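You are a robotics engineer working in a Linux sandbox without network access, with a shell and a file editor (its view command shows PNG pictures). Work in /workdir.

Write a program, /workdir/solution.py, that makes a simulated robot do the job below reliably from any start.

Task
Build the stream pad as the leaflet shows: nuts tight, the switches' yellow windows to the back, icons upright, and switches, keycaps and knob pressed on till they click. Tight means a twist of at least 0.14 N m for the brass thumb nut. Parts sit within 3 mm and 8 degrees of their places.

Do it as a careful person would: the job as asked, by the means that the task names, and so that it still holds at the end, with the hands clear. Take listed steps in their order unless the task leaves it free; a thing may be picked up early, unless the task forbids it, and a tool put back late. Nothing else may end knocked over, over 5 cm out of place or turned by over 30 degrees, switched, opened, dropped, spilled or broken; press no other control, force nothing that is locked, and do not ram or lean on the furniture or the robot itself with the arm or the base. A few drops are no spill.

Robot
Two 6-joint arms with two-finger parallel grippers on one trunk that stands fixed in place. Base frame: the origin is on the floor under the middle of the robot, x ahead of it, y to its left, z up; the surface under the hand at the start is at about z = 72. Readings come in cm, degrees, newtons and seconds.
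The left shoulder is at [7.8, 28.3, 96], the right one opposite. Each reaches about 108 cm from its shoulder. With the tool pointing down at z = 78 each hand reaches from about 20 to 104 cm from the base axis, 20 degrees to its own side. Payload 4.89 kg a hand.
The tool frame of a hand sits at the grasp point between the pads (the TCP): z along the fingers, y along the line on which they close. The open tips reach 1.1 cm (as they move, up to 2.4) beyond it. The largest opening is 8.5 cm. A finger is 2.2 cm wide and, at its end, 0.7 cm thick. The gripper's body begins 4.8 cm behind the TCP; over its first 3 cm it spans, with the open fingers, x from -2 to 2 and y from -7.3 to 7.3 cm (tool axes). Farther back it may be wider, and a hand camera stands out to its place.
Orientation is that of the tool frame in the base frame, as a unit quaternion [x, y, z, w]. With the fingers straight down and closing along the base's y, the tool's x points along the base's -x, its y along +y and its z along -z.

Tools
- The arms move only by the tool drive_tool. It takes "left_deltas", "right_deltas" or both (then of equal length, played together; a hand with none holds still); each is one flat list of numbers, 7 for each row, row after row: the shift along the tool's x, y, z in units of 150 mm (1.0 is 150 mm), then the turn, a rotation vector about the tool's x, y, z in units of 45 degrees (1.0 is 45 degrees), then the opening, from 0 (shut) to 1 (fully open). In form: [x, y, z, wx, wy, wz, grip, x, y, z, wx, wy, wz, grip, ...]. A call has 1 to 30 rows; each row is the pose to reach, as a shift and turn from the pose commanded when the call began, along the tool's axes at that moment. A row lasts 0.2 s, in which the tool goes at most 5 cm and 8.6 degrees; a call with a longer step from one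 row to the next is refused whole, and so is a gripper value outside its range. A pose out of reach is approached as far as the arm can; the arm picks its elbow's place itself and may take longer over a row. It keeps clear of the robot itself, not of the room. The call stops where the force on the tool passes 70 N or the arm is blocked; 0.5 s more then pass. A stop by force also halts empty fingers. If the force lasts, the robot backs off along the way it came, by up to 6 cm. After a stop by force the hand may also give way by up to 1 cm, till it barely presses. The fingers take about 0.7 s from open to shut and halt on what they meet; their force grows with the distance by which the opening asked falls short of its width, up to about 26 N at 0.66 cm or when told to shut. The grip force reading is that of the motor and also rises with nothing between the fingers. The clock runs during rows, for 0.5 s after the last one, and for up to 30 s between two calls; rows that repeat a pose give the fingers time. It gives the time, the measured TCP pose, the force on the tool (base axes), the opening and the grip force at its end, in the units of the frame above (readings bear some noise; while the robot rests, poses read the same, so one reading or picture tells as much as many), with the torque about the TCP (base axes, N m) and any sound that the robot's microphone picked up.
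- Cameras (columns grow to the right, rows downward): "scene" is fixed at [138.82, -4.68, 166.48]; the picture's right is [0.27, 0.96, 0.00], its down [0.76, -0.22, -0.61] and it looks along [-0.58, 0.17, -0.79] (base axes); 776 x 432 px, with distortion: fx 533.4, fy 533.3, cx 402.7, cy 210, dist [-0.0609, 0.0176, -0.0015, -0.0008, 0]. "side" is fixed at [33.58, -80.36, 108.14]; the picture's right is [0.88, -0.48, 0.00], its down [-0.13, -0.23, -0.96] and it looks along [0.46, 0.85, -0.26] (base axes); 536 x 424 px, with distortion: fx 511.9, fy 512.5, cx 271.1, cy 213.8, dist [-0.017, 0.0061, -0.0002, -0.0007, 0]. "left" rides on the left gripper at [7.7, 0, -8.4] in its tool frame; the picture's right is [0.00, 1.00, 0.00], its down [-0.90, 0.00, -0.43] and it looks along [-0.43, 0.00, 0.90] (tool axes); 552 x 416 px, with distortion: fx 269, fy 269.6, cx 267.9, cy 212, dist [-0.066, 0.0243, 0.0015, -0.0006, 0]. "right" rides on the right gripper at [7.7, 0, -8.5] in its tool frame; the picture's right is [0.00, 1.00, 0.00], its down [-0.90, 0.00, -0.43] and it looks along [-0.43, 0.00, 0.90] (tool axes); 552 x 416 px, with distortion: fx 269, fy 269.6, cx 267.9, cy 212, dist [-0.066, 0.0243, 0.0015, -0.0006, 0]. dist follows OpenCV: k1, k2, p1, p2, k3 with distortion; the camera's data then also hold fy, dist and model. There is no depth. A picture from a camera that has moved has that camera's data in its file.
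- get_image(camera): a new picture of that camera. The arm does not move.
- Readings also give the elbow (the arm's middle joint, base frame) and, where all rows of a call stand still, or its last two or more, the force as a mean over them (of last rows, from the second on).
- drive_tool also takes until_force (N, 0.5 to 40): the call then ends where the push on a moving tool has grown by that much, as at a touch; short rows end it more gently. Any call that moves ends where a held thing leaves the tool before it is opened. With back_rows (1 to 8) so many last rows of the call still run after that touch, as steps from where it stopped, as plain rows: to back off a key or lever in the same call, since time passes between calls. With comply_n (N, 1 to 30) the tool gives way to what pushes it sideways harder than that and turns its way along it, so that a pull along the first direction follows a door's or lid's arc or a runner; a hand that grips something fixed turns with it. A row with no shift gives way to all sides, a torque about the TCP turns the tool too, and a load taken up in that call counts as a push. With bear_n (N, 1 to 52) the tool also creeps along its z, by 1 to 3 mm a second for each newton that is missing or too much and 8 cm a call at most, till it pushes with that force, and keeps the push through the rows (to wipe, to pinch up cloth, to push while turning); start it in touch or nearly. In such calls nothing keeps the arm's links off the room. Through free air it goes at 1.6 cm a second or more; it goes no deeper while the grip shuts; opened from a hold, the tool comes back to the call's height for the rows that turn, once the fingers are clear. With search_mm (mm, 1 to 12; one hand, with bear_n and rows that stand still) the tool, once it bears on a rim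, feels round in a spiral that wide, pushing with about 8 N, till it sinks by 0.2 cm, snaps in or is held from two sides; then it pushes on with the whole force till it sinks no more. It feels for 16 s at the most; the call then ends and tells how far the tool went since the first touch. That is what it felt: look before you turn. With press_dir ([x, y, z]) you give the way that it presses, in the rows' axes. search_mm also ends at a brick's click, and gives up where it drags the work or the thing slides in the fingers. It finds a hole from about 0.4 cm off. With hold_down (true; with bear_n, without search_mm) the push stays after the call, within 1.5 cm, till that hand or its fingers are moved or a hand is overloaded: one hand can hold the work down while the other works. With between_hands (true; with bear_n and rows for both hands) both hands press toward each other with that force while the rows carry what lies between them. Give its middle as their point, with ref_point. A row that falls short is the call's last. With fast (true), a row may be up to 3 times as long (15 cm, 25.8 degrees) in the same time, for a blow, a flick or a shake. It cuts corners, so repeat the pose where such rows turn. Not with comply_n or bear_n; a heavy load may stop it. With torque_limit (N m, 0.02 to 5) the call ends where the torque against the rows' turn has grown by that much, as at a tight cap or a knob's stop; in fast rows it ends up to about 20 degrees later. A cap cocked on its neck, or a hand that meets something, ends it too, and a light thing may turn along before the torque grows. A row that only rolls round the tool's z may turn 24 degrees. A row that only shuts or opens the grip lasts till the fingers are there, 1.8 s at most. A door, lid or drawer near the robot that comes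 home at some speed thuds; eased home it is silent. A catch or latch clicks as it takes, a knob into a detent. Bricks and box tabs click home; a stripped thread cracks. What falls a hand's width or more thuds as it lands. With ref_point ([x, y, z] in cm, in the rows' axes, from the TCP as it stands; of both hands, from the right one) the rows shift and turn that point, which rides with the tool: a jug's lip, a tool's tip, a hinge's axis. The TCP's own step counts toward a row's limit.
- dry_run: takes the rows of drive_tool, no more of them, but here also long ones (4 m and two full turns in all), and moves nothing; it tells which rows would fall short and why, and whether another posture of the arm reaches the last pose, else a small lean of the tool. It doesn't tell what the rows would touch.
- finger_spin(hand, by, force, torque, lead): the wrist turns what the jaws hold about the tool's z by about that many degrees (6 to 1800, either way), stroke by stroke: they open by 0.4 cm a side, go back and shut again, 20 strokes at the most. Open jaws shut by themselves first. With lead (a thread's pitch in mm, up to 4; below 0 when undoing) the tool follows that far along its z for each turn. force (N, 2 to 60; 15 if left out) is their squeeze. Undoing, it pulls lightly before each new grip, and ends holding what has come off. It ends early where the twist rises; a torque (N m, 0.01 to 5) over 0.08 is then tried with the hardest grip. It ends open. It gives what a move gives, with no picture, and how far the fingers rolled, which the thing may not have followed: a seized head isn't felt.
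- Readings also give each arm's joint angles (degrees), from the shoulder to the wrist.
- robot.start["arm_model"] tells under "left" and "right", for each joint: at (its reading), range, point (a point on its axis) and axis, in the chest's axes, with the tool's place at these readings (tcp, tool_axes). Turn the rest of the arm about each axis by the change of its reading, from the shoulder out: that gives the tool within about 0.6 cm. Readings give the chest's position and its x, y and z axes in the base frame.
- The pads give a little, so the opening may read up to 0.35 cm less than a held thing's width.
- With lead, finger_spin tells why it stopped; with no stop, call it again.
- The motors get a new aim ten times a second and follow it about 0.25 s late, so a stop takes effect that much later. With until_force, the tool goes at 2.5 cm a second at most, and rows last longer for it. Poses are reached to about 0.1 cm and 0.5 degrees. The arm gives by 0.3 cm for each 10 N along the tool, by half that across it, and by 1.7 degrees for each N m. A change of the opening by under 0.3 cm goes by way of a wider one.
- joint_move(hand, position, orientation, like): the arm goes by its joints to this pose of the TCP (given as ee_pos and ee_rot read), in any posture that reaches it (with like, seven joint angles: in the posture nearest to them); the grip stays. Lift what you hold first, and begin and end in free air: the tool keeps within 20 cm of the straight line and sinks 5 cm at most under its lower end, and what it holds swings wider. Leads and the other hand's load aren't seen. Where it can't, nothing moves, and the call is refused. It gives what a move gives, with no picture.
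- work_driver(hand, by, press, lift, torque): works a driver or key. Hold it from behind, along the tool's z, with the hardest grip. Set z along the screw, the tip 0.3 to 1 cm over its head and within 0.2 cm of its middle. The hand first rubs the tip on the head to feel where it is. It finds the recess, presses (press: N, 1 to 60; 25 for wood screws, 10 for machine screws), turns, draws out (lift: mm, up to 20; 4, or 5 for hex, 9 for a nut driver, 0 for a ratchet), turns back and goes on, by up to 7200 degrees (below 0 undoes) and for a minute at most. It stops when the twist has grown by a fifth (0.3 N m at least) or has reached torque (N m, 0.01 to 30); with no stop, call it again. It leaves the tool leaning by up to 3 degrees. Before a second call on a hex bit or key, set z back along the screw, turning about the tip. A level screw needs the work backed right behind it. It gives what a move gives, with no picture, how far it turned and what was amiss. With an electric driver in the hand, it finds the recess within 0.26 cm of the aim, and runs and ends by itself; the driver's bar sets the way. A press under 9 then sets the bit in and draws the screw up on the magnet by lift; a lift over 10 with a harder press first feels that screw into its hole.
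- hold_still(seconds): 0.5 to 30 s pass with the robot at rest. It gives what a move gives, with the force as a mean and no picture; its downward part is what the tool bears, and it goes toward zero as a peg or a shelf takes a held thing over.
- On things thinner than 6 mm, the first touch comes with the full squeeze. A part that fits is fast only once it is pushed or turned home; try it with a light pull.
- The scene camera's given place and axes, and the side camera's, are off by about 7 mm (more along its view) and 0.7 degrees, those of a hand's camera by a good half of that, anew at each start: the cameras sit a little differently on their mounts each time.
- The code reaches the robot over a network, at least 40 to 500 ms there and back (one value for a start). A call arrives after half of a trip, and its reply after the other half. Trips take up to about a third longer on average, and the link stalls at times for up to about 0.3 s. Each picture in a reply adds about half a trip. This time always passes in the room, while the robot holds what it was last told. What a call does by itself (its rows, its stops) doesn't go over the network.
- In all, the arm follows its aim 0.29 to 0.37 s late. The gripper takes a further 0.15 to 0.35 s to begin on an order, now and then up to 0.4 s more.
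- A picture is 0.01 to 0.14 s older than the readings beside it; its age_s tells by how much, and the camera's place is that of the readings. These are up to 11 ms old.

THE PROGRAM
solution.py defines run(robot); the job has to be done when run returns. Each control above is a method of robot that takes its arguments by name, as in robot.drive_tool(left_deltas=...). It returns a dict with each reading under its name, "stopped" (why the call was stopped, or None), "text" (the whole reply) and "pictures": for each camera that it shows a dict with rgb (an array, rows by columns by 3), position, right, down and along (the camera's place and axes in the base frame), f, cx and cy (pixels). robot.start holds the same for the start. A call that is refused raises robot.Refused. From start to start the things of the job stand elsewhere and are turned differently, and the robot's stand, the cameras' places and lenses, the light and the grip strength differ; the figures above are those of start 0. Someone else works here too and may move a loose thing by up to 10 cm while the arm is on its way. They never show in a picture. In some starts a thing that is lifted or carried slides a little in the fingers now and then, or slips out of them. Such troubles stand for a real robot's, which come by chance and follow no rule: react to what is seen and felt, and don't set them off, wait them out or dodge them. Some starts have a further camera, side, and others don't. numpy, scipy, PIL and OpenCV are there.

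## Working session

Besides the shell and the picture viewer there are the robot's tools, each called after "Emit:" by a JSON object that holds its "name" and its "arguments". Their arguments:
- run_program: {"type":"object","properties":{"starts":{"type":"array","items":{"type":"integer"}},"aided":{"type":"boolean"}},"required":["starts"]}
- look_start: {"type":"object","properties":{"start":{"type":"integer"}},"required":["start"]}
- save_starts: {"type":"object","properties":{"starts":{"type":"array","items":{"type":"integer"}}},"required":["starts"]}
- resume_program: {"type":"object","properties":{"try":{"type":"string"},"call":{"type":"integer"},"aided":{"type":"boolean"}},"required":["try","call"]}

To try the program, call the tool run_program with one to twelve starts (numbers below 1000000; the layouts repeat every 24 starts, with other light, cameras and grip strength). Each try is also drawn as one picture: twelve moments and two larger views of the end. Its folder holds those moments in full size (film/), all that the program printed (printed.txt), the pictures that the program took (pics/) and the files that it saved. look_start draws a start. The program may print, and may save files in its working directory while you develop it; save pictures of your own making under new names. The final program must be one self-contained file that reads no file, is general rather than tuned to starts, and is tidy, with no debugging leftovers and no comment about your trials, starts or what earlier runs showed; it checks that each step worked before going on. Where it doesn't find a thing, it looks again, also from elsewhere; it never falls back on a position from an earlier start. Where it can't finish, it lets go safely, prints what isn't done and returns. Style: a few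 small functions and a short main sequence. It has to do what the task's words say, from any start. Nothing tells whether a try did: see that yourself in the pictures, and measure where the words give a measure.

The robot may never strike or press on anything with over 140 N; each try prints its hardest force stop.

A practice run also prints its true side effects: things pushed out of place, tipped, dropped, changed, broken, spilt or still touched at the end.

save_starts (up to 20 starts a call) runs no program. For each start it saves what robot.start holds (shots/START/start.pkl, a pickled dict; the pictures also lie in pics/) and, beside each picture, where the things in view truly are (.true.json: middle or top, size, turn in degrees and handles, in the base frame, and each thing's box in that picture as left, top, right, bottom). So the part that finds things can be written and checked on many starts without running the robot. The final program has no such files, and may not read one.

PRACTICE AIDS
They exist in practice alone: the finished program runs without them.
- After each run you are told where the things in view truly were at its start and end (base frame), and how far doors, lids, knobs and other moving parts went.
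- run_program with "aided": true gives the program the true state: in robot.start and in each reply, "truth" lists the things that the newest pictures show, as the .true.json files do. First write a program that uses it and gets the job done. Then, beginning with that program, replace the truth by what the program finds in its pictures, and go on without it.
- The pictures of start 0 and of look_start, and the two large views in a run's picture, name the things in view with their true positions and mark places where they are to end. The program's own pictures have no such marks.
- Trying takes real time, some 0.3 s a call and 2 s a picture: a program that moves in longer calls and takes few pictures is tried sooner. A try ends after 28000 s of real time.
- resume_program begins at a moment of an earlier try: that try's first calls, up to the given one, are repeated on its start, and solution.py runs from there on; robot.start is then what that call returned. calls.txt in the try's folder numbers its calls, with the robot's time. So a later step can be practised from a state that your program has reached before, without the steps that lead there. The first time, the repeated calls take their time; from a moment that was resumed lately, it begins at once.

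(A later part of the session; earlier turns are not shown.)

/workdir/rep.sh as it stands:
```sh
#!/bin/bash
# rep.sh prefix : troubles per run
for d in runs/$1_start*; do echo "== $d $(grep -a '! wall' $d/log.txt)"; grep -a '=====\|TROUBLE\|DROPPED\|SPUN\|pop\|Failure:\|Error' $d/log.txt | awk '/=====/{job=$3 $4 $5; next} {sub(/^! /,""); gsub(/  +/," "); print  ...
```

Emit:
{"name": "run_program", "arguments": {"starts": [96,97,98,99,100,101,102,103,104,105,106,107]}}

```text
start 96: the program ran to its end; ended at 449 s after 341 calls; force stops 0; side effects: none; picture: runs/032_start96/film.png
truly, at the start (base frame, cm): pad circuit board middle [71.7, 29.5, 74.8], turned -90.0 degrees; plate foam middle [80.7, 29.5, 74.1], turned -90.0 degrees; switch plate middle [89.7, 29.5, 74.0], turned -90.0 degrees; brass thumb nut middle [96.5, 13.2, 73.6], turned 162.0 degrees; brass thumb nut middle [89.1, 18.5, 73.6], turned 162.0 degrees; hot swap switch middle [88.7, -38.3, 72.8], turned 12.0 degrees; hot swap switch middle [94.2, -30.5, 73.7], turned -167.0 degrees; hot swap switch middle [80.5, -24.8, 73.7], turned 144.0 degrees; hot swap switch middle [93.0, -10.4, 73.7], turned 143.0 degrees; hot swap switch middle [63.6, -28.3, 72.8], turned 163.0 degrees; hot swap switch middle [94.4, 2.8, 73.7], turned 178.0 degrees; hot swap switch middle [98.9, -19.0, 72.8], turned -23.0 degrees; red icon keycap middle [71.1, -34.2, 73.4], turned 67.0 degrees; orange icon keycap middle [102.2, 10.9, 72.5], turned 179.0 degrees; yellow icon keycap middle [66.8, 6.3, 73.4], turned 79.0 degrees; green icon keycap middle [79.2, -17.9, 73.4], turned 143.0 degrees
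truly, at the end (base frame, cm): pad circuit board middle [76.2, 1.6, 75.4], turned -90.0 degrees; plate foam middle [76.2, 1.6, 74.8], turned -90.0 degrees; switch plate middle [80.8, 1.3, 74.2], turned -90.0 degrees; brass thumb nut middle [96.5, 13.2, 73.6], turned 162.0 degrees; brass thumb nut middle [89.1, 18.5, 73.6], turned 162.0 degrees; hot swap switch middle [88.7, -38.3, 72.8], turned 12.0 degrees; hot swap switch middle [94.2, -30.5, 73.7], turned -167.0 degrees; hot swap switch middle [80.5, -24.8, 73.7], turned 144.0 degrees; hot swap switch middle [93.0, -10.4, 73.7], turned 143.0 degrees; hot swap switch middle [63.6, -28.3, 72.8], turned 163.0 degrees; hot swap switch middle [94.4, 2.8, 73.7], turned 178.0 degrees; hot swap switch middle [98.9, -19.0, 72.8], turned -23.0 degrees; red icon keycap middle [71.1, -34.2, 73.4], turned 67.0 degrees; orange icon keycap middle [102.2, 10.9, 72.5], turned 179.0 degrees; yellow icon keycap middle [66.8, 6.3, 73.4], turned 79.0 degrees; green icon keycap middle [79.2, -17.9, 73.4], turned 143.0 degrees
Stopped: the fingers met something on the way down. Not done: plate, thumb nut, thumb nut, switch, switch, switch, switch, switch, switch, switch, yellow keycap, orange keycap, red keycap, purple keycap, green keycap, blue keycap, pink keycap, knob, last check.

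start 97: the program ran to its end; ended at 2249 s after 1144 calls; force stops 0; side effects: none; picture: runs/032_start97/film.png
truly, at the start (base frame, cm): pad circuit board middle [71.7, 39.5, 74.8], turned -90.0 degrees; plate foam middle [80.7, 39.5, 74.1], turned -90.0 degrees; switch plate middle [89.7, 39.5, 74.0], turned -90.0 degrees; brass thumb nut middle [82.8, 13.1, 73.6], turned 82.0 degrees; brass thumb nut middle [66.0, 23.3, 73.6], turned 135.0 degrees; hot swap switch middle [79.0, 0.2, 73.7], turned -13.0 degrees; hot swap switch middle [87.7, 7.1, 73.7], turned -98.0 degrees; hot swap switch middle [95.6, -1.1, 73.7], turned -159.0 degrees; hot swap switch middle [72.6, -22.2, 73.7], turned -2.0 degrees; hot swap switch middle [69.5, 7.8, 73.7], turned -140.0 degrees; hot swap switch middle [75.8, -17.4, 73.7], turned 146.0 degrees; hot swap switch middle [95.2, 7.5, 73.7], turned 137.0 degrees; red icon keycap middle [83.6, 20.1, 73.4], turned -151.0 degrees; orange icon keycap middle [94.4, -5.8, 73.4], turned -34.0 degrees; yellow icon keycap middle [58.9, -9.0, 72.5], turned 43.0 degrees; green icon keycap middle [66.4, 3.7, 73.4], turned 125.0 degrees
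truly, at the end (base frame, cm): pad circuit board middle [76.2, 11.6, 75.4], turned -90.0 degrees; plate foam middle [76.2, 11.7, 74.8], turned -90.0 degrees; switch plate middle [76.1, 11.7, 75.1], turned -90.0 degrees; brass thumb nut middle [76.2, 4.7, 75.8], turned 54.0 degrees; brass thumb nut middle [76.2, 18.7, 75.8], turned 123.0 degrees; hot swap switch middle [74.9, 12.9, 75.5], turned -90.0 degrees; hot swap switch middle [74.9, 8.1, 75.5], turned -89.0 degrees; hot swap switch middle [74.9, 15.3, 75.5], turned -90.0 degrees; hot swap switch middle [77.3, 12.9, 75.5], turned -91.0 degrees; hot swap switch middle [74.9, 10.5, 75.5], turned -90.0 degrees; hot swap switch middle [77.3, 15.3, 75.5], turned -90.0 degrees; red icon keycap middle [77.3, 15.3, 76.3], turned -90.0 degrees; orange icon keycap middle [77.3, 12.9, 76.3], turned -90.0 degrees; yellow icon keycap middle [77.3, 10.5, 76.3], turned -89.0 degrees; green icon keycap middle [74.9, 15.3, 76.3], turned -89.0 degrees; blue icon keycap middle [74.9, 12.9, 76.3], turned -89.0 degrees

start 98: the program ran to its end; ended at 2233 s after 1225 calls; force stops 0; side effects: none; picture: runs/032_start98/film.png
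truly, at the start (base frame, cm): pad circuit board middle [71.7, 29.5, 74.8], turned -90.0 degrees; plate foam middle [80.7, 29.5, 74.1], turned -90.0 degrees; switch plate middle [89.7, 29.5, 74.0], turned -90.0 degrees; brass thumb nut middle [86.5, -3.7, 73.6], turned -36.0 degrees; brass thumb nut middle [81.1, 15.0, 73.6], turned 19.0 degrees; hot swap switch middle [69.9, -13.8, 73.7], turned -178.0 degrees; hot swap switch middle [93.4, -29.4, 73.7], turned 95.0 degrees; hot swap switch middle [70.9, -28.7, 73.7], turned 58.0 degrees; hot swap switch middle [91.9, -18.3, 73.7], turned -104.0 degrees; hot swap switch middle [91.2, 4.3, 73.7], turned 11.0 degrees; hot swap switch middle [78.8, -31.8, 73.7], turned -107.0 degrees; hot swap switch middle [85.1, -40.1, 72.8], turned -114.0 degrees; red icon keycap middle [76.2, -9.7, 73.4], turned 6.0 degrees; orange icon keycap middle [81.5, -15.1, 73.4], turned -54.0 degrees; yellow icon keycap middle [74.0, -16.9, 73.4], turned -115.0 degrees; green icon keycap middle [78.5, -22.5, 73.4], turned 93.0 degrees
truly, at the end (base frame, cm): pad circuit board middle [76.1, 1.6, 75.4], turned -90.0 degrees; plate foam middle [76.2, 1.6, 74.8], turned -90.0 degrees; switch plate middle [76.2, 1.6, 75.1], turned -90.0 degrees; brass thumb nut middle [76.2, 8.6, 75.8], turned -55.0 degrees; brass thumb nut middle [76.1, -5.4, 75.8], turned -46.0 degrees; hot swap switch middle [77.4, 2.8, 75.5], turned -91.0 degrees; hot swap switch middle [75.0, -2.0, 75.5], turned -90.0 degrees; hot swap switch middle [77.4, 5.2, 75.5], turned -91.0 degrees; hot swap switch middle [75.0, 2.8, 75.5], turned -91.0 degrees; hot swap switch middle [75.0, 5.2, 75.5], turned -91.0 degrees; hot swap switch middle [75.0, 0.4, 75.5], turned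 -91.0 degrees; hot swap switch middle [77.4, 0.4, 75.5], turned -90.0 degrees; red icon keycap middle [77.4, 5.2, 76.3], turned -91.0 degrees; orange icon keycap middle [77.4, 2.8, 76.3], turned -91.0 degrees; yellow icon keycap middle [77.4, 0.4, 76.3], turned -91.0 degrees; green icon keycap middle [75.0, 5.2, 76.3], turned -91.0 degrees

start 99: the program ran to its end; ended at 2440 s after 1371 calls; force stops 0; side effects: none; picture: runs/032_start99/film.png
truly, at the start (base frame, cm): pad circuit board middle [76.7, 24.5, 74.8], turned -90.0 degrees; plate foam middle [85.7, 24.5, 74.1], turned -90.0 degrees; switch plate middle [94.7, 24.5, 74.0], turned -90.0 degrees; brass thumb nut middle [64.4, -2.4, 72.7], turned -149.0 degrees; brass thumb nut middle [94.0, -14.8, 73.6], turned -38.0 degrees; hot swap switch middle [84.9, -43.7, 72.8], turned -99.0 degrees; hot swap switch middle [66.4, -12.2, 72.7], turned 42.0 degrees; hot swap switch middle [89.4, -8.7, 73.7], turned 51.0 degrees; hot swap switch middle [72.8, -25.5, 73.7], turned 125.0 degrees; hot swap switch middle [70.3, -3.7, 73.7], turned 17.0 degrees; hot swap switch middle [100.7, -17.8, 73.7], turned -58.0 degrees; hot swap switch middle [75.4, -29.0, 73.7], turned -23.0 degrees; red icon keycap middle [68.5, -22.7, 72.9], turned 112.0 degrees; orange icon keycap middle [86.3, -16.3, 73.4], turned -45.0 degrees; yellow icon keycap middle [100.8, -35.4, 73.4], turned -22.0 degrees; green icon keycap middle [76.1, -38.8, 73.4], turned 60.0 degrees
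truly, at the end (base frame, cm): pad circuit board middle [81.2, -3.4, 75.4], turned -90.0 degrees; plate foam middle [81.1, -3.3, 74.8], turned -90.0 degrees; switch plate middle [81.1, -3.3, 75.1], turned -90.0 degrees; brass thumb nut middle [81.1, 3.7, 75.8], turned -166.0 degrees; brass thumb nut middle [81.1, -10.3, 75.8], turned -178.0 degrees; hot swap switch middle [79.9, -6.9, 75.5], turned -90.0 degrees; hot swap switch middle [79.8, 0.3, 75.5], turned -89.0 degrees; hot swap switch middle [79.9, -2.1, 75.5], turned -90.0 degrees; hot swap switch middle [82.2, 0.3, 75.5], turned -90.0 degrees; hot swap switch middle [82.3, -4.5, 75.5], turned -90.0 degrees; hot swap switch middle [79.9, -4.5, 75.5], turned -89.0 degrees; hot swap switch middle [82.3, -2.1, 75.5], turned -90.0 degrees; red icon keycap middle [82.2, 0.3, 76.3], turned -90.0 degrees; orange icon keycap middle [82.3, -2.1, 76.3], turned -90.0 degrees; yellow icon keycap middle [82.3, -4.5, 76.3], turned -90.0 degrees; green icon keycap middle [79.8, 0.3, 76.3], turned -90.0 degrees

start 100: the program ran to its end; ended at 1599 s after 927 calls; force stops 0; side effects: none; picture: runs/032_start100/film.png
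truly, at the start (base frame, cm): pad circuit board middle [66.7, 34.5, 74.8], turned -90.0 degrees; plate foam middle [75.7, 34.5, 74.1], turned -90.0 degrees; switch plate middle [84.7, 34.5, 74.0], turned -90.0 degrees; brass thumb nut middle [97.2, 14.5, 72.7], turned 1.0 degrees; brass thumb nut middle [58.3, 14.3, 73.0], turned 56.0 degrees; hot swap switch middle [86.3, 16.2, 73.7], turned 169.0 degrees; hot swap switch middle [60.7, -14.7, 73.7], turned -97.0 degrees; hot swap switch middle [76.5, -30.1, 73.8], turned 69.0 degrees; hot swap switch middle [93.2, -20.7, 72.8], turned 10.0 degrees; hot swap switch middle [87.1, -10.6, 73.7], turned 121.0 degrees; hot swap switch middle [73.0, -25.8, 73.7], turned -70.0 degrees; hot swap switch middle [66.4, -10.8, 73.7], turned -128.0 degrees; red icon keycap middle [91.1, 1.2, 73.4], turned -93.0 degrees; orange icon keycap middle [67.7, -26.0, 73.4], turned 95.0 degrees; yellow icon keycap middle [58.5, -0.2, 72.9], turned -126.0 degrees; green icon keycap middle [91.6, -36.3, 72.5], turned 139.0 degrees
truly, at the end (base frame, cm): pad circuit board middle [71.1, 6.5, 75.4], turned -91.0 degrees; plate foam middle [71.1, 6.5, 74.8], turned -91.0 degrees; switch plate middle [71.1, 6.5, 75.1], turned -91.0 degrees; brass thumb nut middle [71.2, 13.4, 75.8], turned -29.0 degrees; brass thumb nut middle [71.0, -0.5, 75.8], turned -97.0 degrees; hot swap switch middle [69.8, 5.3, 75.5], turned -92.0 degrees; hot swap switch middle [70.0, 10.1, 75.5], turned -91.0 degrees; hot swap switch middle [69.8, 2.9, 75.5], turned -91.0 degrees; hot swap switch middle [69.9, 7.7, 75.5], turned -91.0 degrees; hot swap switch middle [72.2, 5.2, 75.5], turned -91.0 degrees; hot swap switch middle [72.4, 10.0, 75.5], turned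 -91.0 degrees; hot swap switch middle [72.3, 7.6, 75.5], turned -91.0 degrees; red icon keycap middle [72.4, 10.0, 76.3], turned -92.0 degrees; orange icon keycap middle [72.3, 7.6, 76.3], turned -91.0 degrees; yellow icon keycap middle [72.2, 5.2, 76.3], turned -91.0 degrees; green icon keycap middle [70.0, 10.1, 76.3], turned -91.0 degrees

start 101: the program ran to its end; ended at 1827 s after 950 calls; force stops 0; side effects: none; picture: runs/032_start101/film.png
truly, at the start (base frame, cm): pad circuit board middle [66.7, 24.5, 74.8], turned -90.0 degrees; plate foam middle [75.7, 24.5, 74.1], turned -90.0 degrees; switch plate middle [84.7, 24.5, 74.0], turned -90.0 degrees; brass thumb nut middle [81.9, 8.7, 73.6], turned 125.0 degrees; brass thumb nut middle [90.7, -7.2, 73.6], turned 123.0 degrees; hot swap switch middle [61.2, -9.4, 73.7], turned 44.0 degrees; hot swap switch middle [93.2, -36.4, 72.7], turned -117.0 degrees; hot swap switch middle [69.4, -40.5, 73.7], turned -154.0 degrees; hot swap switch middle [88.5, -34.7, 73.7], turned -65.0 degrees; hot swap switch middle [78.4, 3.3, 73.7], turned 15.0 degrees; hot swap switch middle [90.5, -1.6, 73.7], turned 145.0 degrees; hot swap switch middle [58.1, -18.4, 72.8], turned 29.0 degrees; red icon keycap middle [68.5, -30.6, 73.4], turned 155.0 degrees; orange icon keycap middle [58.9, 6.4, 73.0], turned 142.0 degrees; yellow icon keycap middle [73.2, -41.0, 73.4], turned -170.0 degrees; green icon keycap middle [71.2, -25.6, 73.4], turned -164.0 degrees
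truly, at the end (base frame, cm): pad circuit board middle [71.2, -3.4, 75.4], turned -90.0 degrees; plate foam middle [71.2, -3.4, 74.8], turned -90.0 degrees; switch plate middle [71.2, -3.4, 75.1], turned -90.0 degrees; brass thumb nut middle [71.2, -10.4, 75.8], turned 101.0 degrees; brass thumb nut middle [71.1, 3.6, 75.8], turned -152.0 degrees; hot swap switch middle [72.4, -2.2, 75.5], turned -90.0 degrees; hot swap switch middle [70.0, -2.2, 75.5], turned -89.0 degrees; hot swap switch middle [70.0, 0.2, 75.5], turned -90.0 degrees; hot swap switch middle [70.1, -7.0, 75.5], turned -90.0 degrees; hot swap switch middle [72.4, -4.6, 75.5], turned -90.0 degrees; hot swap switch middle [72.4, 0.2, 75.5], turned -90.0 degrees; hot swap switch middle [70.0, -4.6, 75.5], turned -91.0 degrees; red icon keycap middle [72.4, 0.2, 76.3], turned -90.0 degrees; orange icon keycap middle [72.4, -2.2, 76.3], turned -90.0 degrees; yellow icon keycap middle [72.4, -4.6, 76.3], turned -88.0 degrees; green icon keycap middle [70.0, 0.2, 76.3], turned -90.0 degrees

start 102: the program ran to its end; ended at 1645 s after 970 calls; force stops 0; side effects: none; picture: runs/032_start102/film.png
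truly, at the start (base frame, cm): pad circuit board middle [71.7, 29.5, 74.8], turned -90.0 degrees; plate foam middle [80.7, 29.5, 74.1], turned -90.0 degrees; switch plate middle [89.7, 29.5, 74.0], turned -90.0 degrees; brass thumb nut middle [91.4, 0.7, 73.6], turned 130.0 degrees; brass thumb nut middle [60.5, 11.0, 72.7], turned -72.0 degrees; hot swap switch middle [71.4, -29.3, 73.7], turned -49.0 degrees; hot swap switch middle [81.1, -10.5, 73.7], turned -34.0 degrees; hot swap switch middle [94.3, -29.7, 73.7], turned -42.0 degrees; hot swap switch middle [74.7, -16.8, 73.7], turned 76.0 degrees; hot swap switch middle [73.0, -23.0, 73.7], turned 31.0 degrees; hot swap switch middle [93.5, -6.2, 73.7], turned -6.0 degrees; hot swap switch middle [95.3, -1.2, 73.7], turned 119.0 degrees; red icon keycap middle [69.1, -24.4, 73.4], turned 98.0 degrees; orange icon keycap middle [78.5, -22.4, 73.4], turned -16.0 degrees; yellow icon keycap middle [62.0, -4.1, 72.5], turned -83.0 degrees; green icon keycap middle [92.7, -23.5, 73.4], turned 168.0 degrees
truly, at the end (base frame, cm): pad circuit board middle [76.2, 1.6, 75.4], turned -90.0 degrees; plate foam middle [76.2, 1.6, 74.8], turned -90.0 degrees; switch plate middle [76.2, 1.6, 75.1], turned -90.0 degrees; brass thumb nut middle [76.2, 8.6, 75.8], turned 142.0 degrees; brass thumb nut middle [76.2, -5.4, 75.8], turned -107.0 degrees; hot swap switch middle [77.4, 0.4, 75.5], turned -90.0 degrees; hot swap switch middle [75.0, 5.2, 75.5], turned -89.0 degrees; hot swap switch middle [75.0, -2.0, 75.5], turned -90.0 degrees; hot swap switch middle [77.4, 2.8, 75.5], turned -90.0 degrees; hot swap switch middle [77.4, 5.2, 75.5], turned -90.0 degrees; hot swap switch middle [75.0, 2.8, 75.5], turned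 -90.0 degrees; hot swap switch middle [75.0, 0.4, 75.5], turned -90.0 degrees; red icon keycap middle [77.4, 5.2, 76.3], turned -90.0 degrees; orange icon keycap middle [77.4, 2.8, 76.3], turned -90.0 degrees; yellow icon keycap middle [77.4, 0.4, 76.3], turned -90.0 degrees; green icon keycap middle [75.0, 5.2, 76.3], turned -90.0 degrees

start 103: the program ran to its end; ended at 1580 s after 945 calls; force stops 0; side effects: none; picture: runs/032_start103/film.png
truly, at the start (base frame, cm): pad circuit board middle [66.7, 24.5, 74.8], turned -90.0 degrees; plate foam middle [75.7, 24.5, 74.1], turned -90.0 degrees; switch plate middle [84.7, 24.5, 74.0], turned -90.0 degrees; brass thumb nut middle [78.0, -2.2, 73.6], turned 116.0 degrees; brass thumb nut middle [67.4, 12.3, 73.6], turned 135.0 degrees; hot swap switch middle [62.2, -16.7, 73.7], turned -87.0 degrees; hot swap switch middle [63.3, -21.0, 73.7], turned 119.0 degrees; hot swap switch middle [89.4, -9.7, 73.7], turned 107.0 degrees; hot swap switch middle [60.4, -25.1, 73.7], turned -43.0 degrees; hot swap switch middle [92.7, 1.3, 72.8], turned -176.0 degrees; hot swap switch middle [60.8, -35.6, 73.7], turned 98.0 degrees; hot swap switch middle [72.5, -24.9, 73.7], turned -76.0 degrees; red icon keycap middle [58.9, -0.4, 73.0], turned -167.0 degrees; orange icon keycap middle [67.7, -39.5, 73.4], turned -92.0 degrees; yellow icon keycap middle [63.0, 0.4, 73.4], turned 146.0 degrees; green icon keycap middle [88.3, -51.2, 72.5], turned -51.0 degrees
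truly, at the end (base frame, cm): pad circuit board middle [71.2, -3.6, 75.4], turned -90.0 degrees; plate foam middle [71.1, -3.6, 74.8], turned -90.0 degrees; switch plate middle [71.1, -3.6, 75.1], turned -90.0 degrees; brass thumb nut middle [71.1, -10.6, 75.8], turned 73.0 degrees; brass thumb nut middle [71.1, 3.4, 75.8], turned 107.0 degrees; hot swap switch middle [70.0, 0.0, 75.5], turned -90.0 degrees; hot swap switch middle [70.0, -2.4, 75.5], turned -90.0 degrees; hot swap switch middle [69.9, -4.8, 75.5], turned -91.0 degrees; hot swap switch middle [69.9, -7.2, 75.5], turned -91.0 degrees; hot swap switch middle [72.3, -4.8, 75.5], turned -90.0 degrees; hot swap switch middle [72.4, 0.0, 75.5], turned -91.0 degrees; hot swap switch middle [72.4, -2.4, 75.5], turned -90.0 degrees; red icon keycap middle [72.4, 0.0, 76.3], turned -91.0 degrees; orange icon keycap middle [72.4, -2.4, 76.3], turned -90.0 degrees; yellow icon keycap middle [72.3, -4.8, 76.3], turned -91.0 degrees; green icon keycap middle [70.0, 0.0, 76.3], turned -90.0 degrees

start 104: the program ran to its end; ended at 1848 s after 960 calls; force stops 0; side effects: none; picture: runs/032_start104/film.png
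truly, at the start (base frame, cm): pad circuit board middle [66.7, 34.5, 74.8], turned -90.0 degrees; plate foam middle [75.7, 34.5, 74.1], turned -90.0 degrees; switch plate middle [84.7, 34.5, 74.0], turned -90.0 degrees; brass thumb nut middle [56.9, 15.5, 72.7], turned -150.0 degrees; brass thumb nut middle [88.3, 14.5, 73.6], turned 30.0 degrees; hot swap switch middle [93.8, 0.2, 72.8], turned 118.0 degrees; hot swap switch middle [58.1, -22.7, 72.8], turned -132.0 degrees; hot swap switch middle [84.5, -5.1, 73.7], turned 37.0 degrees; hot swap switch middle [78.8, -33.7, 72.8], turned 123.0 degrees; hot swap switch middle [63.0, -22.2, 73.7], turned -91.0 degrees; hot swap switch middle [89.0, -21.0, 73.7], turned -148.0 degrees; hot swap switch middle [72.0, -11.0, 73.7], turned -170.0 degrees; red icon keycap middle [78.8, 14.3, 73.4], turned -70.0 degrees; orange icon keycap middle [72.1, -33.0, 72.5], turned 51.0 degrees; yellow icon keycap middle [88.3, -6.2, 73.4], turned 58.0 degrees; green icon keycap middle [60.2, -8.3, 73.4], turned -146.0 degrees
truly, at the end (base frame, cm): pad circuit board middle [71.1, 6.6, 75.4], turned -90.0 degrees; plate foam middle [71.2, 6.6, 74.8], turned -90.0 degrees; switch plate middle [71.2, 6.6, 75.1], turned -90.0 degrees; brass thumb nut middle [71.1, 13.6, 75.8], turned -152.0 degrees; brass thumb nut middle [71.1, -0.4, 75.8], turned -31.0 degrees; hot swap switch middle [70.0, 10.2, 75.5], turned -90.0 degrees; hot swap switch middle [72.4, 7.8, 75.5], turned -90.0 degrees; hot swap switch middle [72.4, 10.2, 75.5], turned -90.0 degrees; hot swap switch middle [70.0, 5.4, 75.5], turned -90.0 degrees; hot swap switch middle [70.0, 3.0, 75.5], turned -90.0 degrees; hot swap switch middle [70.0, 7.8, 75.5],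 turned -90.0 degrees; red icon keycap middle [72.4, 10.2, 76.3], turned -89.0 degrees; orange icon keycap middle [72.4, 7.8, 76.3], turned -91.0 degrees; yellow icon keycap middle [72.4, 5.4, 76.3], turned -90.0 degrees; green icon keycap middle [70.0, 10.2, 76.3], turned -90.0 degrees; blue icon keycap middle [70.0, 7.8, 76.3], turned -90.0 degrees

start 105: the program ran to its end; ended at 1599 s after 987 calls; force stops 0; side effects: none; picture: runs/032_start105/film.png
truly, at the start (base frame, cm): pad circuit board middle [71.7, 29.5, 74.8], turned -90.0 degrees; plate foam middle [80.7, 29.5, 74.1], turned -90.0 degrees; switch plate middle [89.7, 29.5, 74.0], turned -90.0 degrees; brass thumb nut middle [85.3, -6.7, 73.6], turned 140.0 degrees; brass thumb nut middle [69.0, 9.6, 73.6], turned 69.0 degrees; hot swap switch middle [89.2, 11.5, 73.7], turned 19.0 degrees; hot swap switch middle [65.7, -19.5, 73.7], turned 164.0 degrees; hot swap switch middle [74.7, -37.9, 72.8], turned 18.0 degrees; hot swap switch middle [70.9, -20.4, 73.7], turned 177.0 degrees; hot swap switch middle [94.5, -21.6, 73.7], turned -178.0 degrees; hot swap switch middle [61.2, -9.9, 72.8], turned -118.0 degrees; hot swap switch middle [88.2, -12.3, 73.7], turned -80.0 degrees; red icon keycap middle [97.5, -0.7, 73.0], turned 171.0 degrees; orange icon keycap middle [63.9, -18.2, 72.9], turned 99.0 degrees; yellow icon keycap middle [78.4, -14.5, 73.4], turned 180.0 degrees; green icon keycap middle [65.7, 1.6, 73.4], turned -84.0 degrees
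truly, at the end (base frame, cm): pad circuit board middle [75.8, 1.4, 75.4], turned -93.0 degrees; plate foam middle [75.7, 1.4, 74.8], turned -93.0 degrees; switch plate middle [75.7, 1.3, 75.1], turned -93.0 degrees; brass thumb nut middle [75.4, -5.6, 75.8], turned 121.0 degrees; brass thumb nut middle [76.0, 8.3, 75.8], turned 31.0 degrees; hot swap switch middle [74.5, 0.1, 75.5], turned -93.0 degrees; hot swap switch middle [74.4, -2.3, 75.5], turned -92.0 degrees; hot swap switch middle [77.1, 4.8, 75.5], turned -92.0 degrees; hot swap switch middle [74.6, 2.5, 75.5], turned -92.0 degrees; hot swap switch middle [74.7, 4.9, 75.5], turned -92.0 degrees; hot swap switch middle [77.0, 2.4, 75.5], turned -95.0 degrees; red icon keycap middle [77.1, 4.8, 76.3], turned -93.0 degrees; orange icon keycap middle [77.0, 2.4, 76.3], turned -91.0 degrees; yellow icon keycap middle [76.9, 0.0, 76.3], turned -91.0 degrees; green icon keycap middle [74.7, 4.9, 76.3], turned -93.0 degrees; blue icon keycap middle [74.6, 2.5, 76.3], turned -95.0 degrees

start 106: the program ran to its end; ended at 4831 s after 3008 calls; force stops 0; side effects: none; picture: runs/032_start106/film.png
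truly, at the start (base frame, cm): pad circuit board middle [71.7, 34.5, 74.8], turned -90.0 degrees; plate foam middle [80.7, 34.5, 74.1], turned -90.0 degrees; switch plate middle [89.7, 34.5, 74.0], turned -90.0 degrees; brass thumb nut middle [93.8, 17.3, 73.6], turned 104.0 degrees; brass thumb nut middle [87.6, 10.8, 73.6], turned 41.0 degrees; hot swap switch middle [82.3, -6.5, 73.7], turned -50.0 degrees; hot swap switch middle [90.4, -13.5, 73.7], turned -46.0 degrees; hot swap switch middle [67.0, -8.4, 73.7], turned 84.0 degrees; hot swap switch middle [98.1, -7.9, 72.7], turned -14.0 degrees; hot swap switch middle [72.1, -32.6, 72.8], turned -155.0 degrees; hot swap switch middle [84.3, -14.4, 73.7], turned 28.0 degrees; hot swap switch middle [99.1, -24.2, 72.7], turned 99.0 degrees; red icon keycap middle [81.4, 19.6, 73.4], turned 2.0 degrees; orange icon keycap middle [65.4, 1.6, 73.4], turned -72.0 degrees; yellow icon keycap middle [82.4, -1.9, 73.4], turned -30.0 degrees; green icon keycap middle [92.8, -9.1, 73.4], turned 106.0 degrees
truly, at the end (base frame, cm): pad circuit board middle [76.1, 6.4, 75.4], turned -90.0 degrees; plate foam middle [76.0, 6.5, 74.8], turned -90.0 degrees; switch plate middle [76.0, 6.4, 75.1], turned -90.0 degrees; brass thumb nut middle [76.1, -0.5, 75.8], turned 58.0 degrees; brass thumb nut middle [76.1, 13.5, 75.8], turned 5.0 degrees; hot swap switch middle [77.2, 5.2, 75.5], turned -90.0 degrees; hot swap switch middle [74.8, 7.6, 75.5], turned -90.0 degrees; hot swap switch middle [77.2, 7.6, 75.5], turned -91.0 degrees; hot swap switch middle [74.9, 10.0, 75.5], turned -91.0 degrees; hot swap switch middle [74.8, 2.8, 75.5], turned -90.0 degrees; hot swap switch middle [74.8, 5.2, 75.5], turned -90.0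 degrees; hot swap switch middle [77.3, 10.0, 75.5], turned -89.0 degrees; red icon keycap middle [77.3, 10.0, 76.3], turned -89.0 degrees; orange icon keycap middle [77.2, 7.6, 76.3], turned -88.0 degrees; yellow icon keycap middle [77.2, 5.2, 76.3], turned -89.0 degrees; green icon keycap middle [74.9, 10.0, 76.3], turned -89.0 degrees
TimeoutError: wall cap

start 107: the program ran to its end; ended at 424 s after 295 calls; force stops 0; side effects: none; picture: runs/032_start107/film.png
truly, at the start (base frame, cm): pad circuit board middle [71.7, 34.5, 74.8], turned -90.0 degrees; plate foam middle [80.7, 34.5, 74.1], turned -90.0 degrees; switch plate middle [89.7, 34.5, 74.0], turned -90.0 degrees; brass thumb nut middle [86.8, 16.3, 73.6], turned -155.0 degrees; brass thumb nut middle [91.0, 20.8, 73.6], turned 59.0 degrees; hot swap switch middle [93.9, -18.7, 73.7], turned -166.0 degrees; hot swap switch middle [70.6, -29.0, 73.7], turned -116.0 degrees; hot swap switch middle [81.2, -19.3, 73.7], turned -169.0 degrees; hot swap switch middle [77.0, -8.8, 73.7], turned -158.0 degrees; hot swap switch middle [66.5, -29.3, 73.7], turned 86.0 degrees; hot swap switch middle [62.4, -18.4, 72.7], turned 159.0 degrees; hot swap switch middle [78.3, -4.9, 73.7], turned 130.0 degrees; red icon keycap middle [97.5, -0.3, 72.9], turned 101.0 degrees; orange icon keycap middle [67.1, -21.9, 73.4], turned 156.0 degrees; yellow icon keycap middle [93.2, 6.6, 73.4], turned 39.0 degrees; green icon keycap middle [59.1, 6.8, 72.5], turned 32.0 degrees
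truly, at the end (base frame, cm): pad circuit board middle [80.6, 5.9, 74.4], turned -93.0 degrees; plate foam middle [80.7, 34.5, 74.1], turned -90.0 degrees; switch plate middle [89.7, 34.5, 74.0], turned -90.0 degrees; brass thumb nut middle [86.8, 16.3, 73.6], turned -155.0 degrees; brass thumb nut middle [91.0, 20.8, 73.6], turned 59.0 degrees; hot swap switch middle [93.9, -18.7, 73.7], turned -166.0 degrees; hot swap switch middle [70.6, -29.0, 73.7], turned -116.0 degrees; hot swap switch middle [81.2, -19.3, 73.7], turned -169.0 degrees; hot swap switch middle [77.0, -8.8, 73.7], turned -158.0 degrees; hot swap switch middle [66.5, -29.3, 73.7], turned 86.0 degrees; hot swap switch middle [62.4, -18.4, 72.7], turned 159.0 degrees; hot swap switch middle [78.3, -4.9, 73.7], turned 130.0 degrees; red icon keycap middle [97.5, -0.3, 72.9], turned 100.0 degrees; orange icon keycap middle [67.1, -21.9, 73.4], turned 156.0 degrees; yellow icon keycap middle [93.2, 6.6, 73.4], turned 39.0 degrees; green icon keycap middle [59.1, 6.8, 72.5], turned 32.0 degrees
Stopped: the fingers met something on the way down. Not done: circuit board, foam, plate, thumb nut, thumb nut, switch, switch, switch, switch, switch, switch, switch, yellow keycap, orange keycap, red keycap, purple keycap, green keycap, blue keycap, pink keycap, knob, last check.
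```

```bash
cd /workdir; cp tmp/tidy_v24.py solution.py; ./rep.sh 032 110
```

```text
== runs/032_start100 ! wall 2483 cpu 71
== runs/032_start101 ! wall 2742 cpu 60
  switch(1.2,1.2): TROUBLE the grip missed [ 57.91 -18.19 78.37] 
== runs/032_start102 ! wall 2637 cpu 65
  green(-1.2,3.6): TROUBLE it slipped out of the fingers [ 92.76 -23.59 81.85] 
  blue(-1.2,1.2): TROUBLE it slipped out of the fingers [ 76.26 -10.33 82.81] 
== runs/032_start103 ! wall 2632 cpu 84
  thumb(0,-7): TROUBLE it slipped out of the fingers [75.4 -5.15 80.7 ] 
== runs/032_start104 ! wall 2839 cpu 84
  thumb(0,7): TROUBLE it slipped out of the fingers [71.29 13.38 81.07] 
  orange(1.2,1.2): TROUBLE it slipped out of the fingers [72.13 5.27 82.84] 
== runs/032_start105 ! wall 2695 cpu 61
  knob(1.2,-3.6): TROUBLE the knob won't go in [ 75.9 -13.73 79.42] 
== runs/032_start106 ! wall 6501 cpu 447
  circuit: TROUBLE the grip missed [71.74 34.53 78.75] 
  plate: TROUBLE the grip missed [89.77 34.4 78.62] 
  plate: TROUBLE the grip missed [90. 34.66 78.56] 
  plate: TROUBLE the grip missed [90.01 34.51 78.62] 
  plate: TROUBLE the grip missed [90.2 32.5 78.61] 
  plate: TROUBLE the grip missed [89.97 36.48 78.47] 
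  switch(1.2,1.2): TROUBLE the switch doesn't sit right [77.06 7.36 83.09] 
  switch(1.2,1.2): TROUBLE it slipped out of the fingers [ 73.74 -18.58 79.34] 
  switch(1.2,1.2): TROUBLE right hand: stopped in row 1 (right hand): the held thing left the tool; the commanded pose is now the
  switch(1.2,1.2): TROUBLE the grip missed [87.54 3.56 79.07] 
  switch(1.2,1.2): TROUBLE the grip missed [87.57 3.51 79.04] 
  switch(1.2,3.6): TROUBLE it slipped out of the fingers [77.69 4.9 82.82] 
  switch(-1.2,-1.2): TROUBLE the grip missed [72.98 21.52 79.08] 
  switch(-1.2,-1.2): TROUBLE the grip missed [72.89 21.66 79.12] 
  switch(-1.2,3.6): TROUBLE the grip missed [87.72 12.44 79.05] 
  switch(-1.2,3.6): TROUBLE the grip missed [87.72 12.39 78.96] 
  switch(-1.2,1.2): TROUBLE the grip missed [87.56 6.47 79.05] 
  switch(-1.2,1.2): TROUBLE the grip missed [87.54 6.76 78.94] 
  switch(-1.2,-3.6): TROUBLE the grip missed [69.49 21.55 79.14] 
  switch(-1.2,-3.6): TROUBLE the grip missed [69.46 21.49 79.15] 
  switch(-1.2,-3.6): TROUBLE the grip missed [75.74 21.46 79.2 ] 
  switch(-1.2,-3.6): TROUBLE the grip missed [75.74 21.31 79. ] 
  switch(-1.2,-3.6): TROUBLE the grip missed [84.67 12.55 79.15] 
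  switch(-1.2,-3.6): TROUBLE the grip missed [84.56 12.54 79.03] 
  switch(-1.2,-3.6): TROUBLE the grip missed [84.79 9.52 79.07] 
  switch(-1.2,-3.6): TROUBLE the grip missed [84.65 9.49 79.13] 
  switch(-1.2,-3.6): TROUBLE the grip missed [84.49 6.34 79.11] 
  switch(-1.2,-3.6): TROUBLE the grip missed [84.6 6.46 79.18] 
  yellow(1.2,-1.2): TROUBLE the grip missed [82.45 -1.91 78.93] 
  yellow(1.2,-1.2): TROUBLE the grip missed [82.16 -2.12 78.93] 
  orange(1.2,1.2): TROUBLE the grip missed [65.45 1.73 79.09] 
  orange(1.2,1.2): TROUBLE the grip missed [65.29 1.62 78.94] 
  red(1.2,3.6): TROUBLE the grip missed [81.37 19.63 78.98] 
  red(1.2,3.6): TROUBLE the grip missed [81.57 19.61 79. ] 
  red(1.2,3.6): TROUBLE the grip missed [78.58 21.45 78.88] 
  red(1.2,3.6): TROUBLE the grip missed [78.42 21.48 78.83] 
  blue(-1.2,1.2): TROUBLE the grip missed [87.93 20.47 78.99] 
  blue(-1.2,1.2): TROUBLE the grip missed [87.84 20.33 78.96] 
  blue(-1.2,1.2): TROUBLE the grip missed [90.62 21.54 79.12] 
  blue(-1.2,1.2): TROUBLE the grip missed [90.65 21.51 78.96] 
  blue(-1.2,1.2): TROUBLE the grip missed [90.79 18.45 78.97] 
  blue(-1.2,1.2): TROUBLE the grip missed [90.75 18.54 79.09] 
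  blue(-1.2,1.2): TROUBLE the grip missed [87.71 15.48 78.91] 
  blue(-1.2,1.2): TROUBLE the grip missed [87.81 15.3 79.06] 
  blue(-1.2,1.2): TROUBLE the grip missed [84.93 18.48 79.03] 
  blue(-1.2,1.2):  if _time.time()-_T0>_CAP: raise TimeoutError('wall cap')
  blue(-1.2,1.2): TimeoutError: wall cap
== runs/032_start107 ! wall 575 cpu 26
  circuit: TROUBLE it slipped out of the fingers [76.11 6.43 81.02] 
  circuit: TROUBLE the grip missed [77.17 6.22 79.26] 
  circuit: TROUBLE the fingers met something on the way down [81.38 5.82 77.82] 
  circuit: TROUBLE the fingers met something on the way down [81.26 6.36 77.74] 
  circuit: TROUBLE the fingers met something on the way down [81.25 4.24 77.85] 
  circuit: TROUBLE the fingers met something on the way down [81.49 8.18 77.77] 
  circuit: TROUBLE the fingers met something on the way down [81.18 3.97 77.85] 
  circuit: TROUBLE the fingers met something on the way down [81.04 2.19 77.75] 
  circuit: TROUBLE the fingers met something on the way down [81.01 3.8 77.89] 
  circuit: TROUBLE the fingers met something on the way down [81.7 11.77 77.69] 
  circuit: TROUBLE the fingers met something on the way down [81. 2.13 77.93] 
  circuit: TROUBLE the fingers met something on the way down [80.89 0.68 77.89] 
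  circuit: TROUBLE the fingers met something on the way down [81.39 8.32 77.77] 
  circuit: TROUBLE the fingers met something on the way down [81.41 9.74 77.8 ] 
  circuit: Failure: the fingers met something on the way down
== runs/032_start96 ! wall 767 cpu 23
  plate: TROUBLE it slipped out of the fingers [76.49 1.11 80.29] 
  plate: TROUBLE the fingers met something on the way down [80.62 1.62 77.65] 
  plate: TROUBLE the fingers met something on the way down [80.53 3.59 77.85] 
  plate: TROUBLE the fingers met something on the way down [80.58 1.66 77.72] 
  plate: TROUBLE the fingers met something on the way down [80.57 -0.46 77.76] 
  plate: TROUBLE the fingers met something on the way down [80.63 3.67 77.76] 
  plate: TROUBLE the fingers met something on the way down [80.59 1.61 77.71] 
  plate: TROUBLE the fingers met something on the way down [80.59 -2.5 77.7 ] 
  plate: TROUBLE the fingers met something on the way down [80.62 7.15 77.75] 
  plate: TROUBLE the fingers met something on the way down [80.75 7.14 77.73] 
  plate: TROUBLE the fingers met something on the way down [80.63 -2.37 77.7 ] 
  plate: TROUBLE the fingers met something on the way down [80.85 -3.89 77.76] 
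  plate: TROUBLE the fingers met something on the way down [80.82 3.64 77.71] 
  plate: TROUBLE the fingers met something on the way down [80.9 5.17 77.77] 
  plate: Failure: the fingers met something on the way down
== runs/032_start97 ! wall 3329 cpu 108
  plate: TROUBLE the layer doesn't lie flat on the pad [77.14 12.5 83.53] 
  switch(1.2,1.2): TROUBLE it slipped out of the fingers [77.62 11.48 82.97] 
  switch(-1.2,3.6): TROUBLE it slipped out of the fingers [75.13 12.49 82.71] 
  purple(-1.2,-1.2): TROUBLE it slipped out of the fingers [75.49 2.17 82.73] 
  green(-1.2,3.6): TROUBLE the grip missed [66.39 3.62 78.7 ] 
== runs/032_start98 ! wall 3308 cpu 126
  thumb(0,7): TROUBLE it slipped out of the fingers [85.84 -3.21 78.37] 
  switch(-1.2,-3.6): TROUBLE it slipped out of the fingers [ 85.1 -27.12 78.33] 
  red(1.2,3.6): TROUBLE the grip missed [76.17 -9.75 79.38] 
  red(1.2,3.6): TROUBLE the grip missed [76.13 -9.75 79.34] 
  blue(-1.2,1.2): TROUBLE the blue doesn't sit right [77.09 2.48 83.11] 
  blue(-1.2,1.2): TROUBLE it slipped out of the fingers [73.9 5.24 82.84] 
== runs/032_start99 ! wall 3509 cpu 135
  switch(1.2,1.2): TROUBLE it has been moved [89.39 -8.64 77.82] 
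  switch(1.2,3.6): TROUBLE it slipped out of the fingers [ 83.15 -14.23 82.58] 
  switch(-1.2,-1.2): TROUBLE it slipped out of the fingers [100.53 -17.83 78.37] 
  switch(-1.2,3.6): TROUBLE it slipped out of the fingers [78.89 4.95 80.85] 
  blue(-1.2,1.2): TROUBLE it slipped out of the fingers [81.08 2.11 82.88] 
```

```bash
cd /workdir && grep -a '!' runs/032_start96/log.txt | sed -n '/===== plate/,$p' | cut -c1-190 | head -120
```

```text
! ===== plate
! checkpoint 121
! locate 0.96 [89.78 29.44 74.  ] [ 0.   0.  -0.2]
! locate 0.55 [76.26  1.46 74.45] [ 0.   0.  -0.2]
! take layer [0.   0.   1.54] 7 [ 0.  0. -1.]
134 ! l t190  [89.79 29.08 78.45] F [0.2 0.2 0.1] w 7.02 
138 ! l t196 {'until_force': 4} [89.61 29.53 75.71] F [-0.1 -1.   0.7] w 7.02 
141 ! l t200  [89.75 29.38 75.63] F [-0.4 -0.3  0.4] w 5.4 
144 ! l t204  [76.38  1.11 80.34] F [-0.6  0.1 -0.4] w 4.31 
! in hand 0.25 [0.25 0.03 0.67] [ 4.26 -0.01 -0.25]
146 ! l t206  [76.4   1.12 80.35] F [1.  0.  0.5] w 0.0 STOP stopped in row 1 (left hand): the held thing left the tool; the commanded pose is now the measured one
! TROUBLE it slipped out of the fingers [76.49  1.11 80.29] 
147 ! l t209  [76.21 -0.09 82.67] F [-0.1 -0.4  0.6] w 8.49 
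! locate 0.2 [76.33  1.13 74.  ] [0.   0.   0.12]
! searched 0.83 [80.56  1.17 74.17] [ 0.06 26.46 -0.12]
! locate 0.79 [80.57  1.18 74.17] [ 0.07 26.46 -0.15]
! take layer [-0.04  0.    0.72] 7 [-0.   -0.64 -0.77]
165 ! l t233  [80.61  1.52 79.44] F [0.4 0.3 0.4] w 7.06 
167 ! l t235  [80.54  1.62 76.89] F [-0.8  0.6  5.1] w 7.09 
169 ! l t236 {'until_force': 4} [80.55  1.64 76.9 ] F [-2.2 -0.5  1.5] w 7.09 STOP
! TROUBLE the fingers met something on the way down [80.62  1.62 77.65] 
172 ! l t240  [80.48  1.73 79.51] F [ 0.4 -0.4  0. ] w 8.54 
! locate 0.79 [80.6   1.18 74.17] [ 0.07 26.46 -0.15]
! take layer [ 1.49 -0.    2.01] 7 [-0.   -0.64 -0.77]
179 ! l t251  [80.46  3.58 79.12] F [ 0.4 -0.6 -0.6] w 7.01 
181 ! l t252  [80.57  3.58 76.78] F [ 1.1 -1.1  4.3] w 7.01 
183 ! l t254 {'until_force': 4} [80.65  3.57 76.76] F [ 1.6 -0.8  2. ] w 7.01 STOP
185 ! l t256  [80.44  3.61 77.93] F [ 0.4 -0.1 -1.1] w 7.05 
! TROUBLE the fingers met something on the way down [80.53  3.59 77.85] 
186 ! l t258  [80.52  3.69 79.49] F [-0.3  0.6 -0.2] w 8.52 
! locate 0.81 [80.6   1.2  74.17] [ 0.06 26.46 -0.1 ]
! take layer [-0.04  0.    0.72] 7 [-0.   -0.64 -0.77]
193 ! l t268  [80.49  1.61 79.52] F [ 0.  -0.4  0.3] w 7.06 
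195 ! l t270  [80.56  1.6  76.89] F [-0.3  0.9  5.4] w 7.07 
197 ! l t272 {'until_force': 4} [80.56  1.62 76.9 ] F [ 0.1 -0.6  1.2] w 7.03 STOP
! TROUBLE the fingers met something on the way down [80.58  1.66 77.72] 
200 ! l t276  [80.5   1.65 79.39] F [-0.4 -0.6  0.4] w 8.55 
! locate 0.79 [80.61  1.19 74.17] [ 0.06 26.46 -0.11]
! take layer [-1.57  0.   -0.56] 7 [-0.   -0.64 -0.77]
207 ! l t285  [80.45 -0.34 79.55] F [-0.2  0.9 -0.3] w 7.04 
209 ! l t287  [80.49 -0.37 76.82] F [-0.2 -0.3  5. ] w 7.08 
211 ! l t289 {'until_force': 4} [80.53 -0.35 76.77] F [ 1.5 -0.4  2. ] w 7.03 STOP
! TROUBLE the fingers met something on the way down [80.57 -0.46 77.76] 
214 ! l t292  [80.39 -0.5  79.55] F [-0.9 -0.5  0.6] w 8.54 
! locate 0.76 [80.62  1.19 74.17] [ 0.06 26.46 -0.11]
! take layer [ 1.49 -0.    2.01] 7 [-0.   -0.64 -0.77]
221 ! l t302  [80.56  3.57 79.38] F [ 0.3  0.7 -0.2] w 7.04 
223 ! l t304  [80.56  3.66 76.86] F [ 0.7 -0.4  3.8] w 7.04 
225 ! l t306 {'until_force': 4} [80.64  3.62 76.76] F [0.7 0.  0.8] w 7.02 STOP
! TROUBLE the fingers met something on the way down [80.63  3.67 77.76] 
228 ! l t310  [80.62  3.62 79.42] F [ 0.   0.6 -0.3] w 8.54 
! locate 0.81 [80.64  1.19 74.17] [ 0.06 26.46 -0.12]
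! take layer [-0.04  0.    0.72] 6.1 [-0.   -0.64 -0.77]
235 ! l t319  [80.56  1.66 79.64] F [ 0.2  0.3 -0.6] w 6.14 
237 ! l t321  [80.63  1.68 77.03] F [-1.1 -0.4  9.3] w 6.19 
239 ! l t323 {'until_force': 4} [80.62  1.69 77.07] F [-0.7 -0.1  2.1] w 6.17 STOP
240 ! l t324  [80.58  1.7  77.11] F [-0.4  0.4  0.7] w 6.11 
! TROUBLE the fingers met something on the way down [80.59  1.61 77.71] 
242 ! l t326  [80.7   1.64 79.4 ] F [-0.3 -0.1 -0.5] w 8.53 
! locate 0.83 [80.63  1.17 74.17] [ 0.06 26.46 -0.12]
! take layer [-3.1   0.   -1.85] 6.1 [-0.   -0.64 -0.77]
249 ! l t336  [80.47 -2.39 80.93] F [-0.3 -1.  -0.5] w 6.12 
251 ! l t338  [80.53 -2.64 77.51] F [-2.4 -8.5 19.9] w 6.23 
253 ! l t340 {'until_force': 4} [80.61 -2.66 77.5 ] F [ 2.5 -2.4  3.5] w 6.13 STOP
254 ! l t341  [80.58 -2.67 77.53] F [ 1.5 -4.5  3.1] w 6.13 
255 ! l t342  [80.52 -2.48 77.75] F [ 0.1 -6.6  2. ] w 6.13 
! TROUBLE the fingers met something on the way down [80.59 -2.5  77.7 ] 
256 ! l t344  [80.51 -2.34 79.4 ] F [-0.2  0.3 -0.5] w 8.51 
! locate 0.83 [80.7   1.2  74.17] [ 0.04 26.46 -0.01]
! take layer [ 4.18 -0.    4.26] 6.1 [-0.   -0.64 -0.77]
263 ! l t354  [80.68  7.14 79.59] F [0.1 0.6 0.2] w 6.13 
265 ! l t356  [80.7   7.16 77.02] F [ 0.3 -2.1  7.8] w 6.15 
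267 ! l t357 {'until_force': 4} [80.71  7.16 77.07] F [0.4 0.1 2.2] w 6.11 STOP
! TROUBLE the fingers met something on the way down [80.62  7.15 77.75] 
270 ! l t360  [80.59  7.15 81.05] F [-0.1 -0.9  0.1] w 8.52 
! locate 0.76 [80.72  1.21 74.17] [ 0.05 26.46 -0.07]
! take layer [ 4.18 -0.    4.26] 6.1 [-0.   -0.64 -0.77]
277 ! l t370  [80.64  7.03 79.42] F [-0.6 -0.6 -0.3] w 6.12 
279 ! l t372  [80.67  7.17 77.01] F [0.  1.6 8.4] w 6.12 
281 ! l t374 {'until_force': 4} [80.66  7.17 77.03] F [1.2 0.6 3. ] w 6.12 STOP
! TROUBLE the fingers met something on the way down [80.75  7.14 77.73] 
284 ! l t377  [80.63  7.04 80.99] F [ 0.7 -0.2 -0.2] w 8.52 
! locate 0.74 [80.71  1.19 74.17] [ 0.05 26.46 -0.06]
! take layer [-3.1   0.   -1.85] 7 [-0.   -0.64 -0.77]
291 ! l t388  [80.63 -2.43 79.57] F [0.  0.4 0.4] w 7.02 
293 ! l t389  [80.65 -2.26 76.79] F [-0.4  0.   7.9] w 7.07 
295 ! l t391 {'until_force': 4} [80.67 -2.24 76.82] F [ 1.3 -0.3  3.1] w 7.03 STOP
! TROUBLE the fingers met something on the way down [80.63 -2.37 77.7 ] 
298 ! l t394  [80.56 -2.37 79.41] F [ 0.  -0.1 -0.2] w 8.5 
! locate 0.74 [80.77  1.19 74.17] [ 0.05 26.46 -0.06]
! take layer [-4.25  0.   -2.81] 7 [-0.   -0.64 -0.77]
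305 ! l t404  [80.78 -3.83 79.43] F [ 0.  -0.2  0. ] w 7.0 
307 ! l t406  [80.66 -3.86 76.87] F [ 0.6 -1.2  4.1] w 7.02 
309 ! l t408 {'until_force': 4} [80.67 -3.87 76.89] F [-1.  -0.5  1.4] w 7.02 STOP
! TROUBLE the fingers met something on the way down [80.85 -3.89 77.76] 
312 ! l t411  [80.74 -4.02 80.94] F [ 0.9  0.1 -0.5] w 8.51 
! locate 0.74 [80.8   1.2  74.17] [ 0.05 26.46 -0.06]
! take layer [ 1.49 -0.    2.01] 7 [-0.   -0.64 -0.77]
319 ! l t421  [80.86  3.68 79.58] F [-0.1 -0.4  0.8] w 7.0 
323 ! l t425 {'until_force': 4} [80.77  3.64 76.65] F [ 0.1 -1.2  0.2] w 7.05 STOP
! TROUBLE the fingers met something on the way down [80.82  3.64 77.71] 
326 ! l t428  [80.73  3.67 79.36] F [-0.1  0.2  0.2] w 8.51 
! locate 0.71 [80.83  1.22 74.17] [ 0.02 26.46  0.06]
! take layer [ 3.74 -0.   -1.44] 7 [ 0.    0.5  -0.87]
333 ! l t439  [80.75  5.18 77.85] F [ 0.2 -0.2 -0.9] w 6.99 
336 ! l t441 {'until_force': 4} [80.74  5.27 76.59] F [ 0.1 -0.7 -0.2] w 7.05 STOP
337 ! l t442  [80.72  5.27 76.67] F [-0.3 -0.4 -1.3] w 6.99 
! TROUBLE the fingers met something on the way down [80.9   5.17 77.77] 
! Failure: the fingers met something on the way down
! wall 767 cpu 23
```

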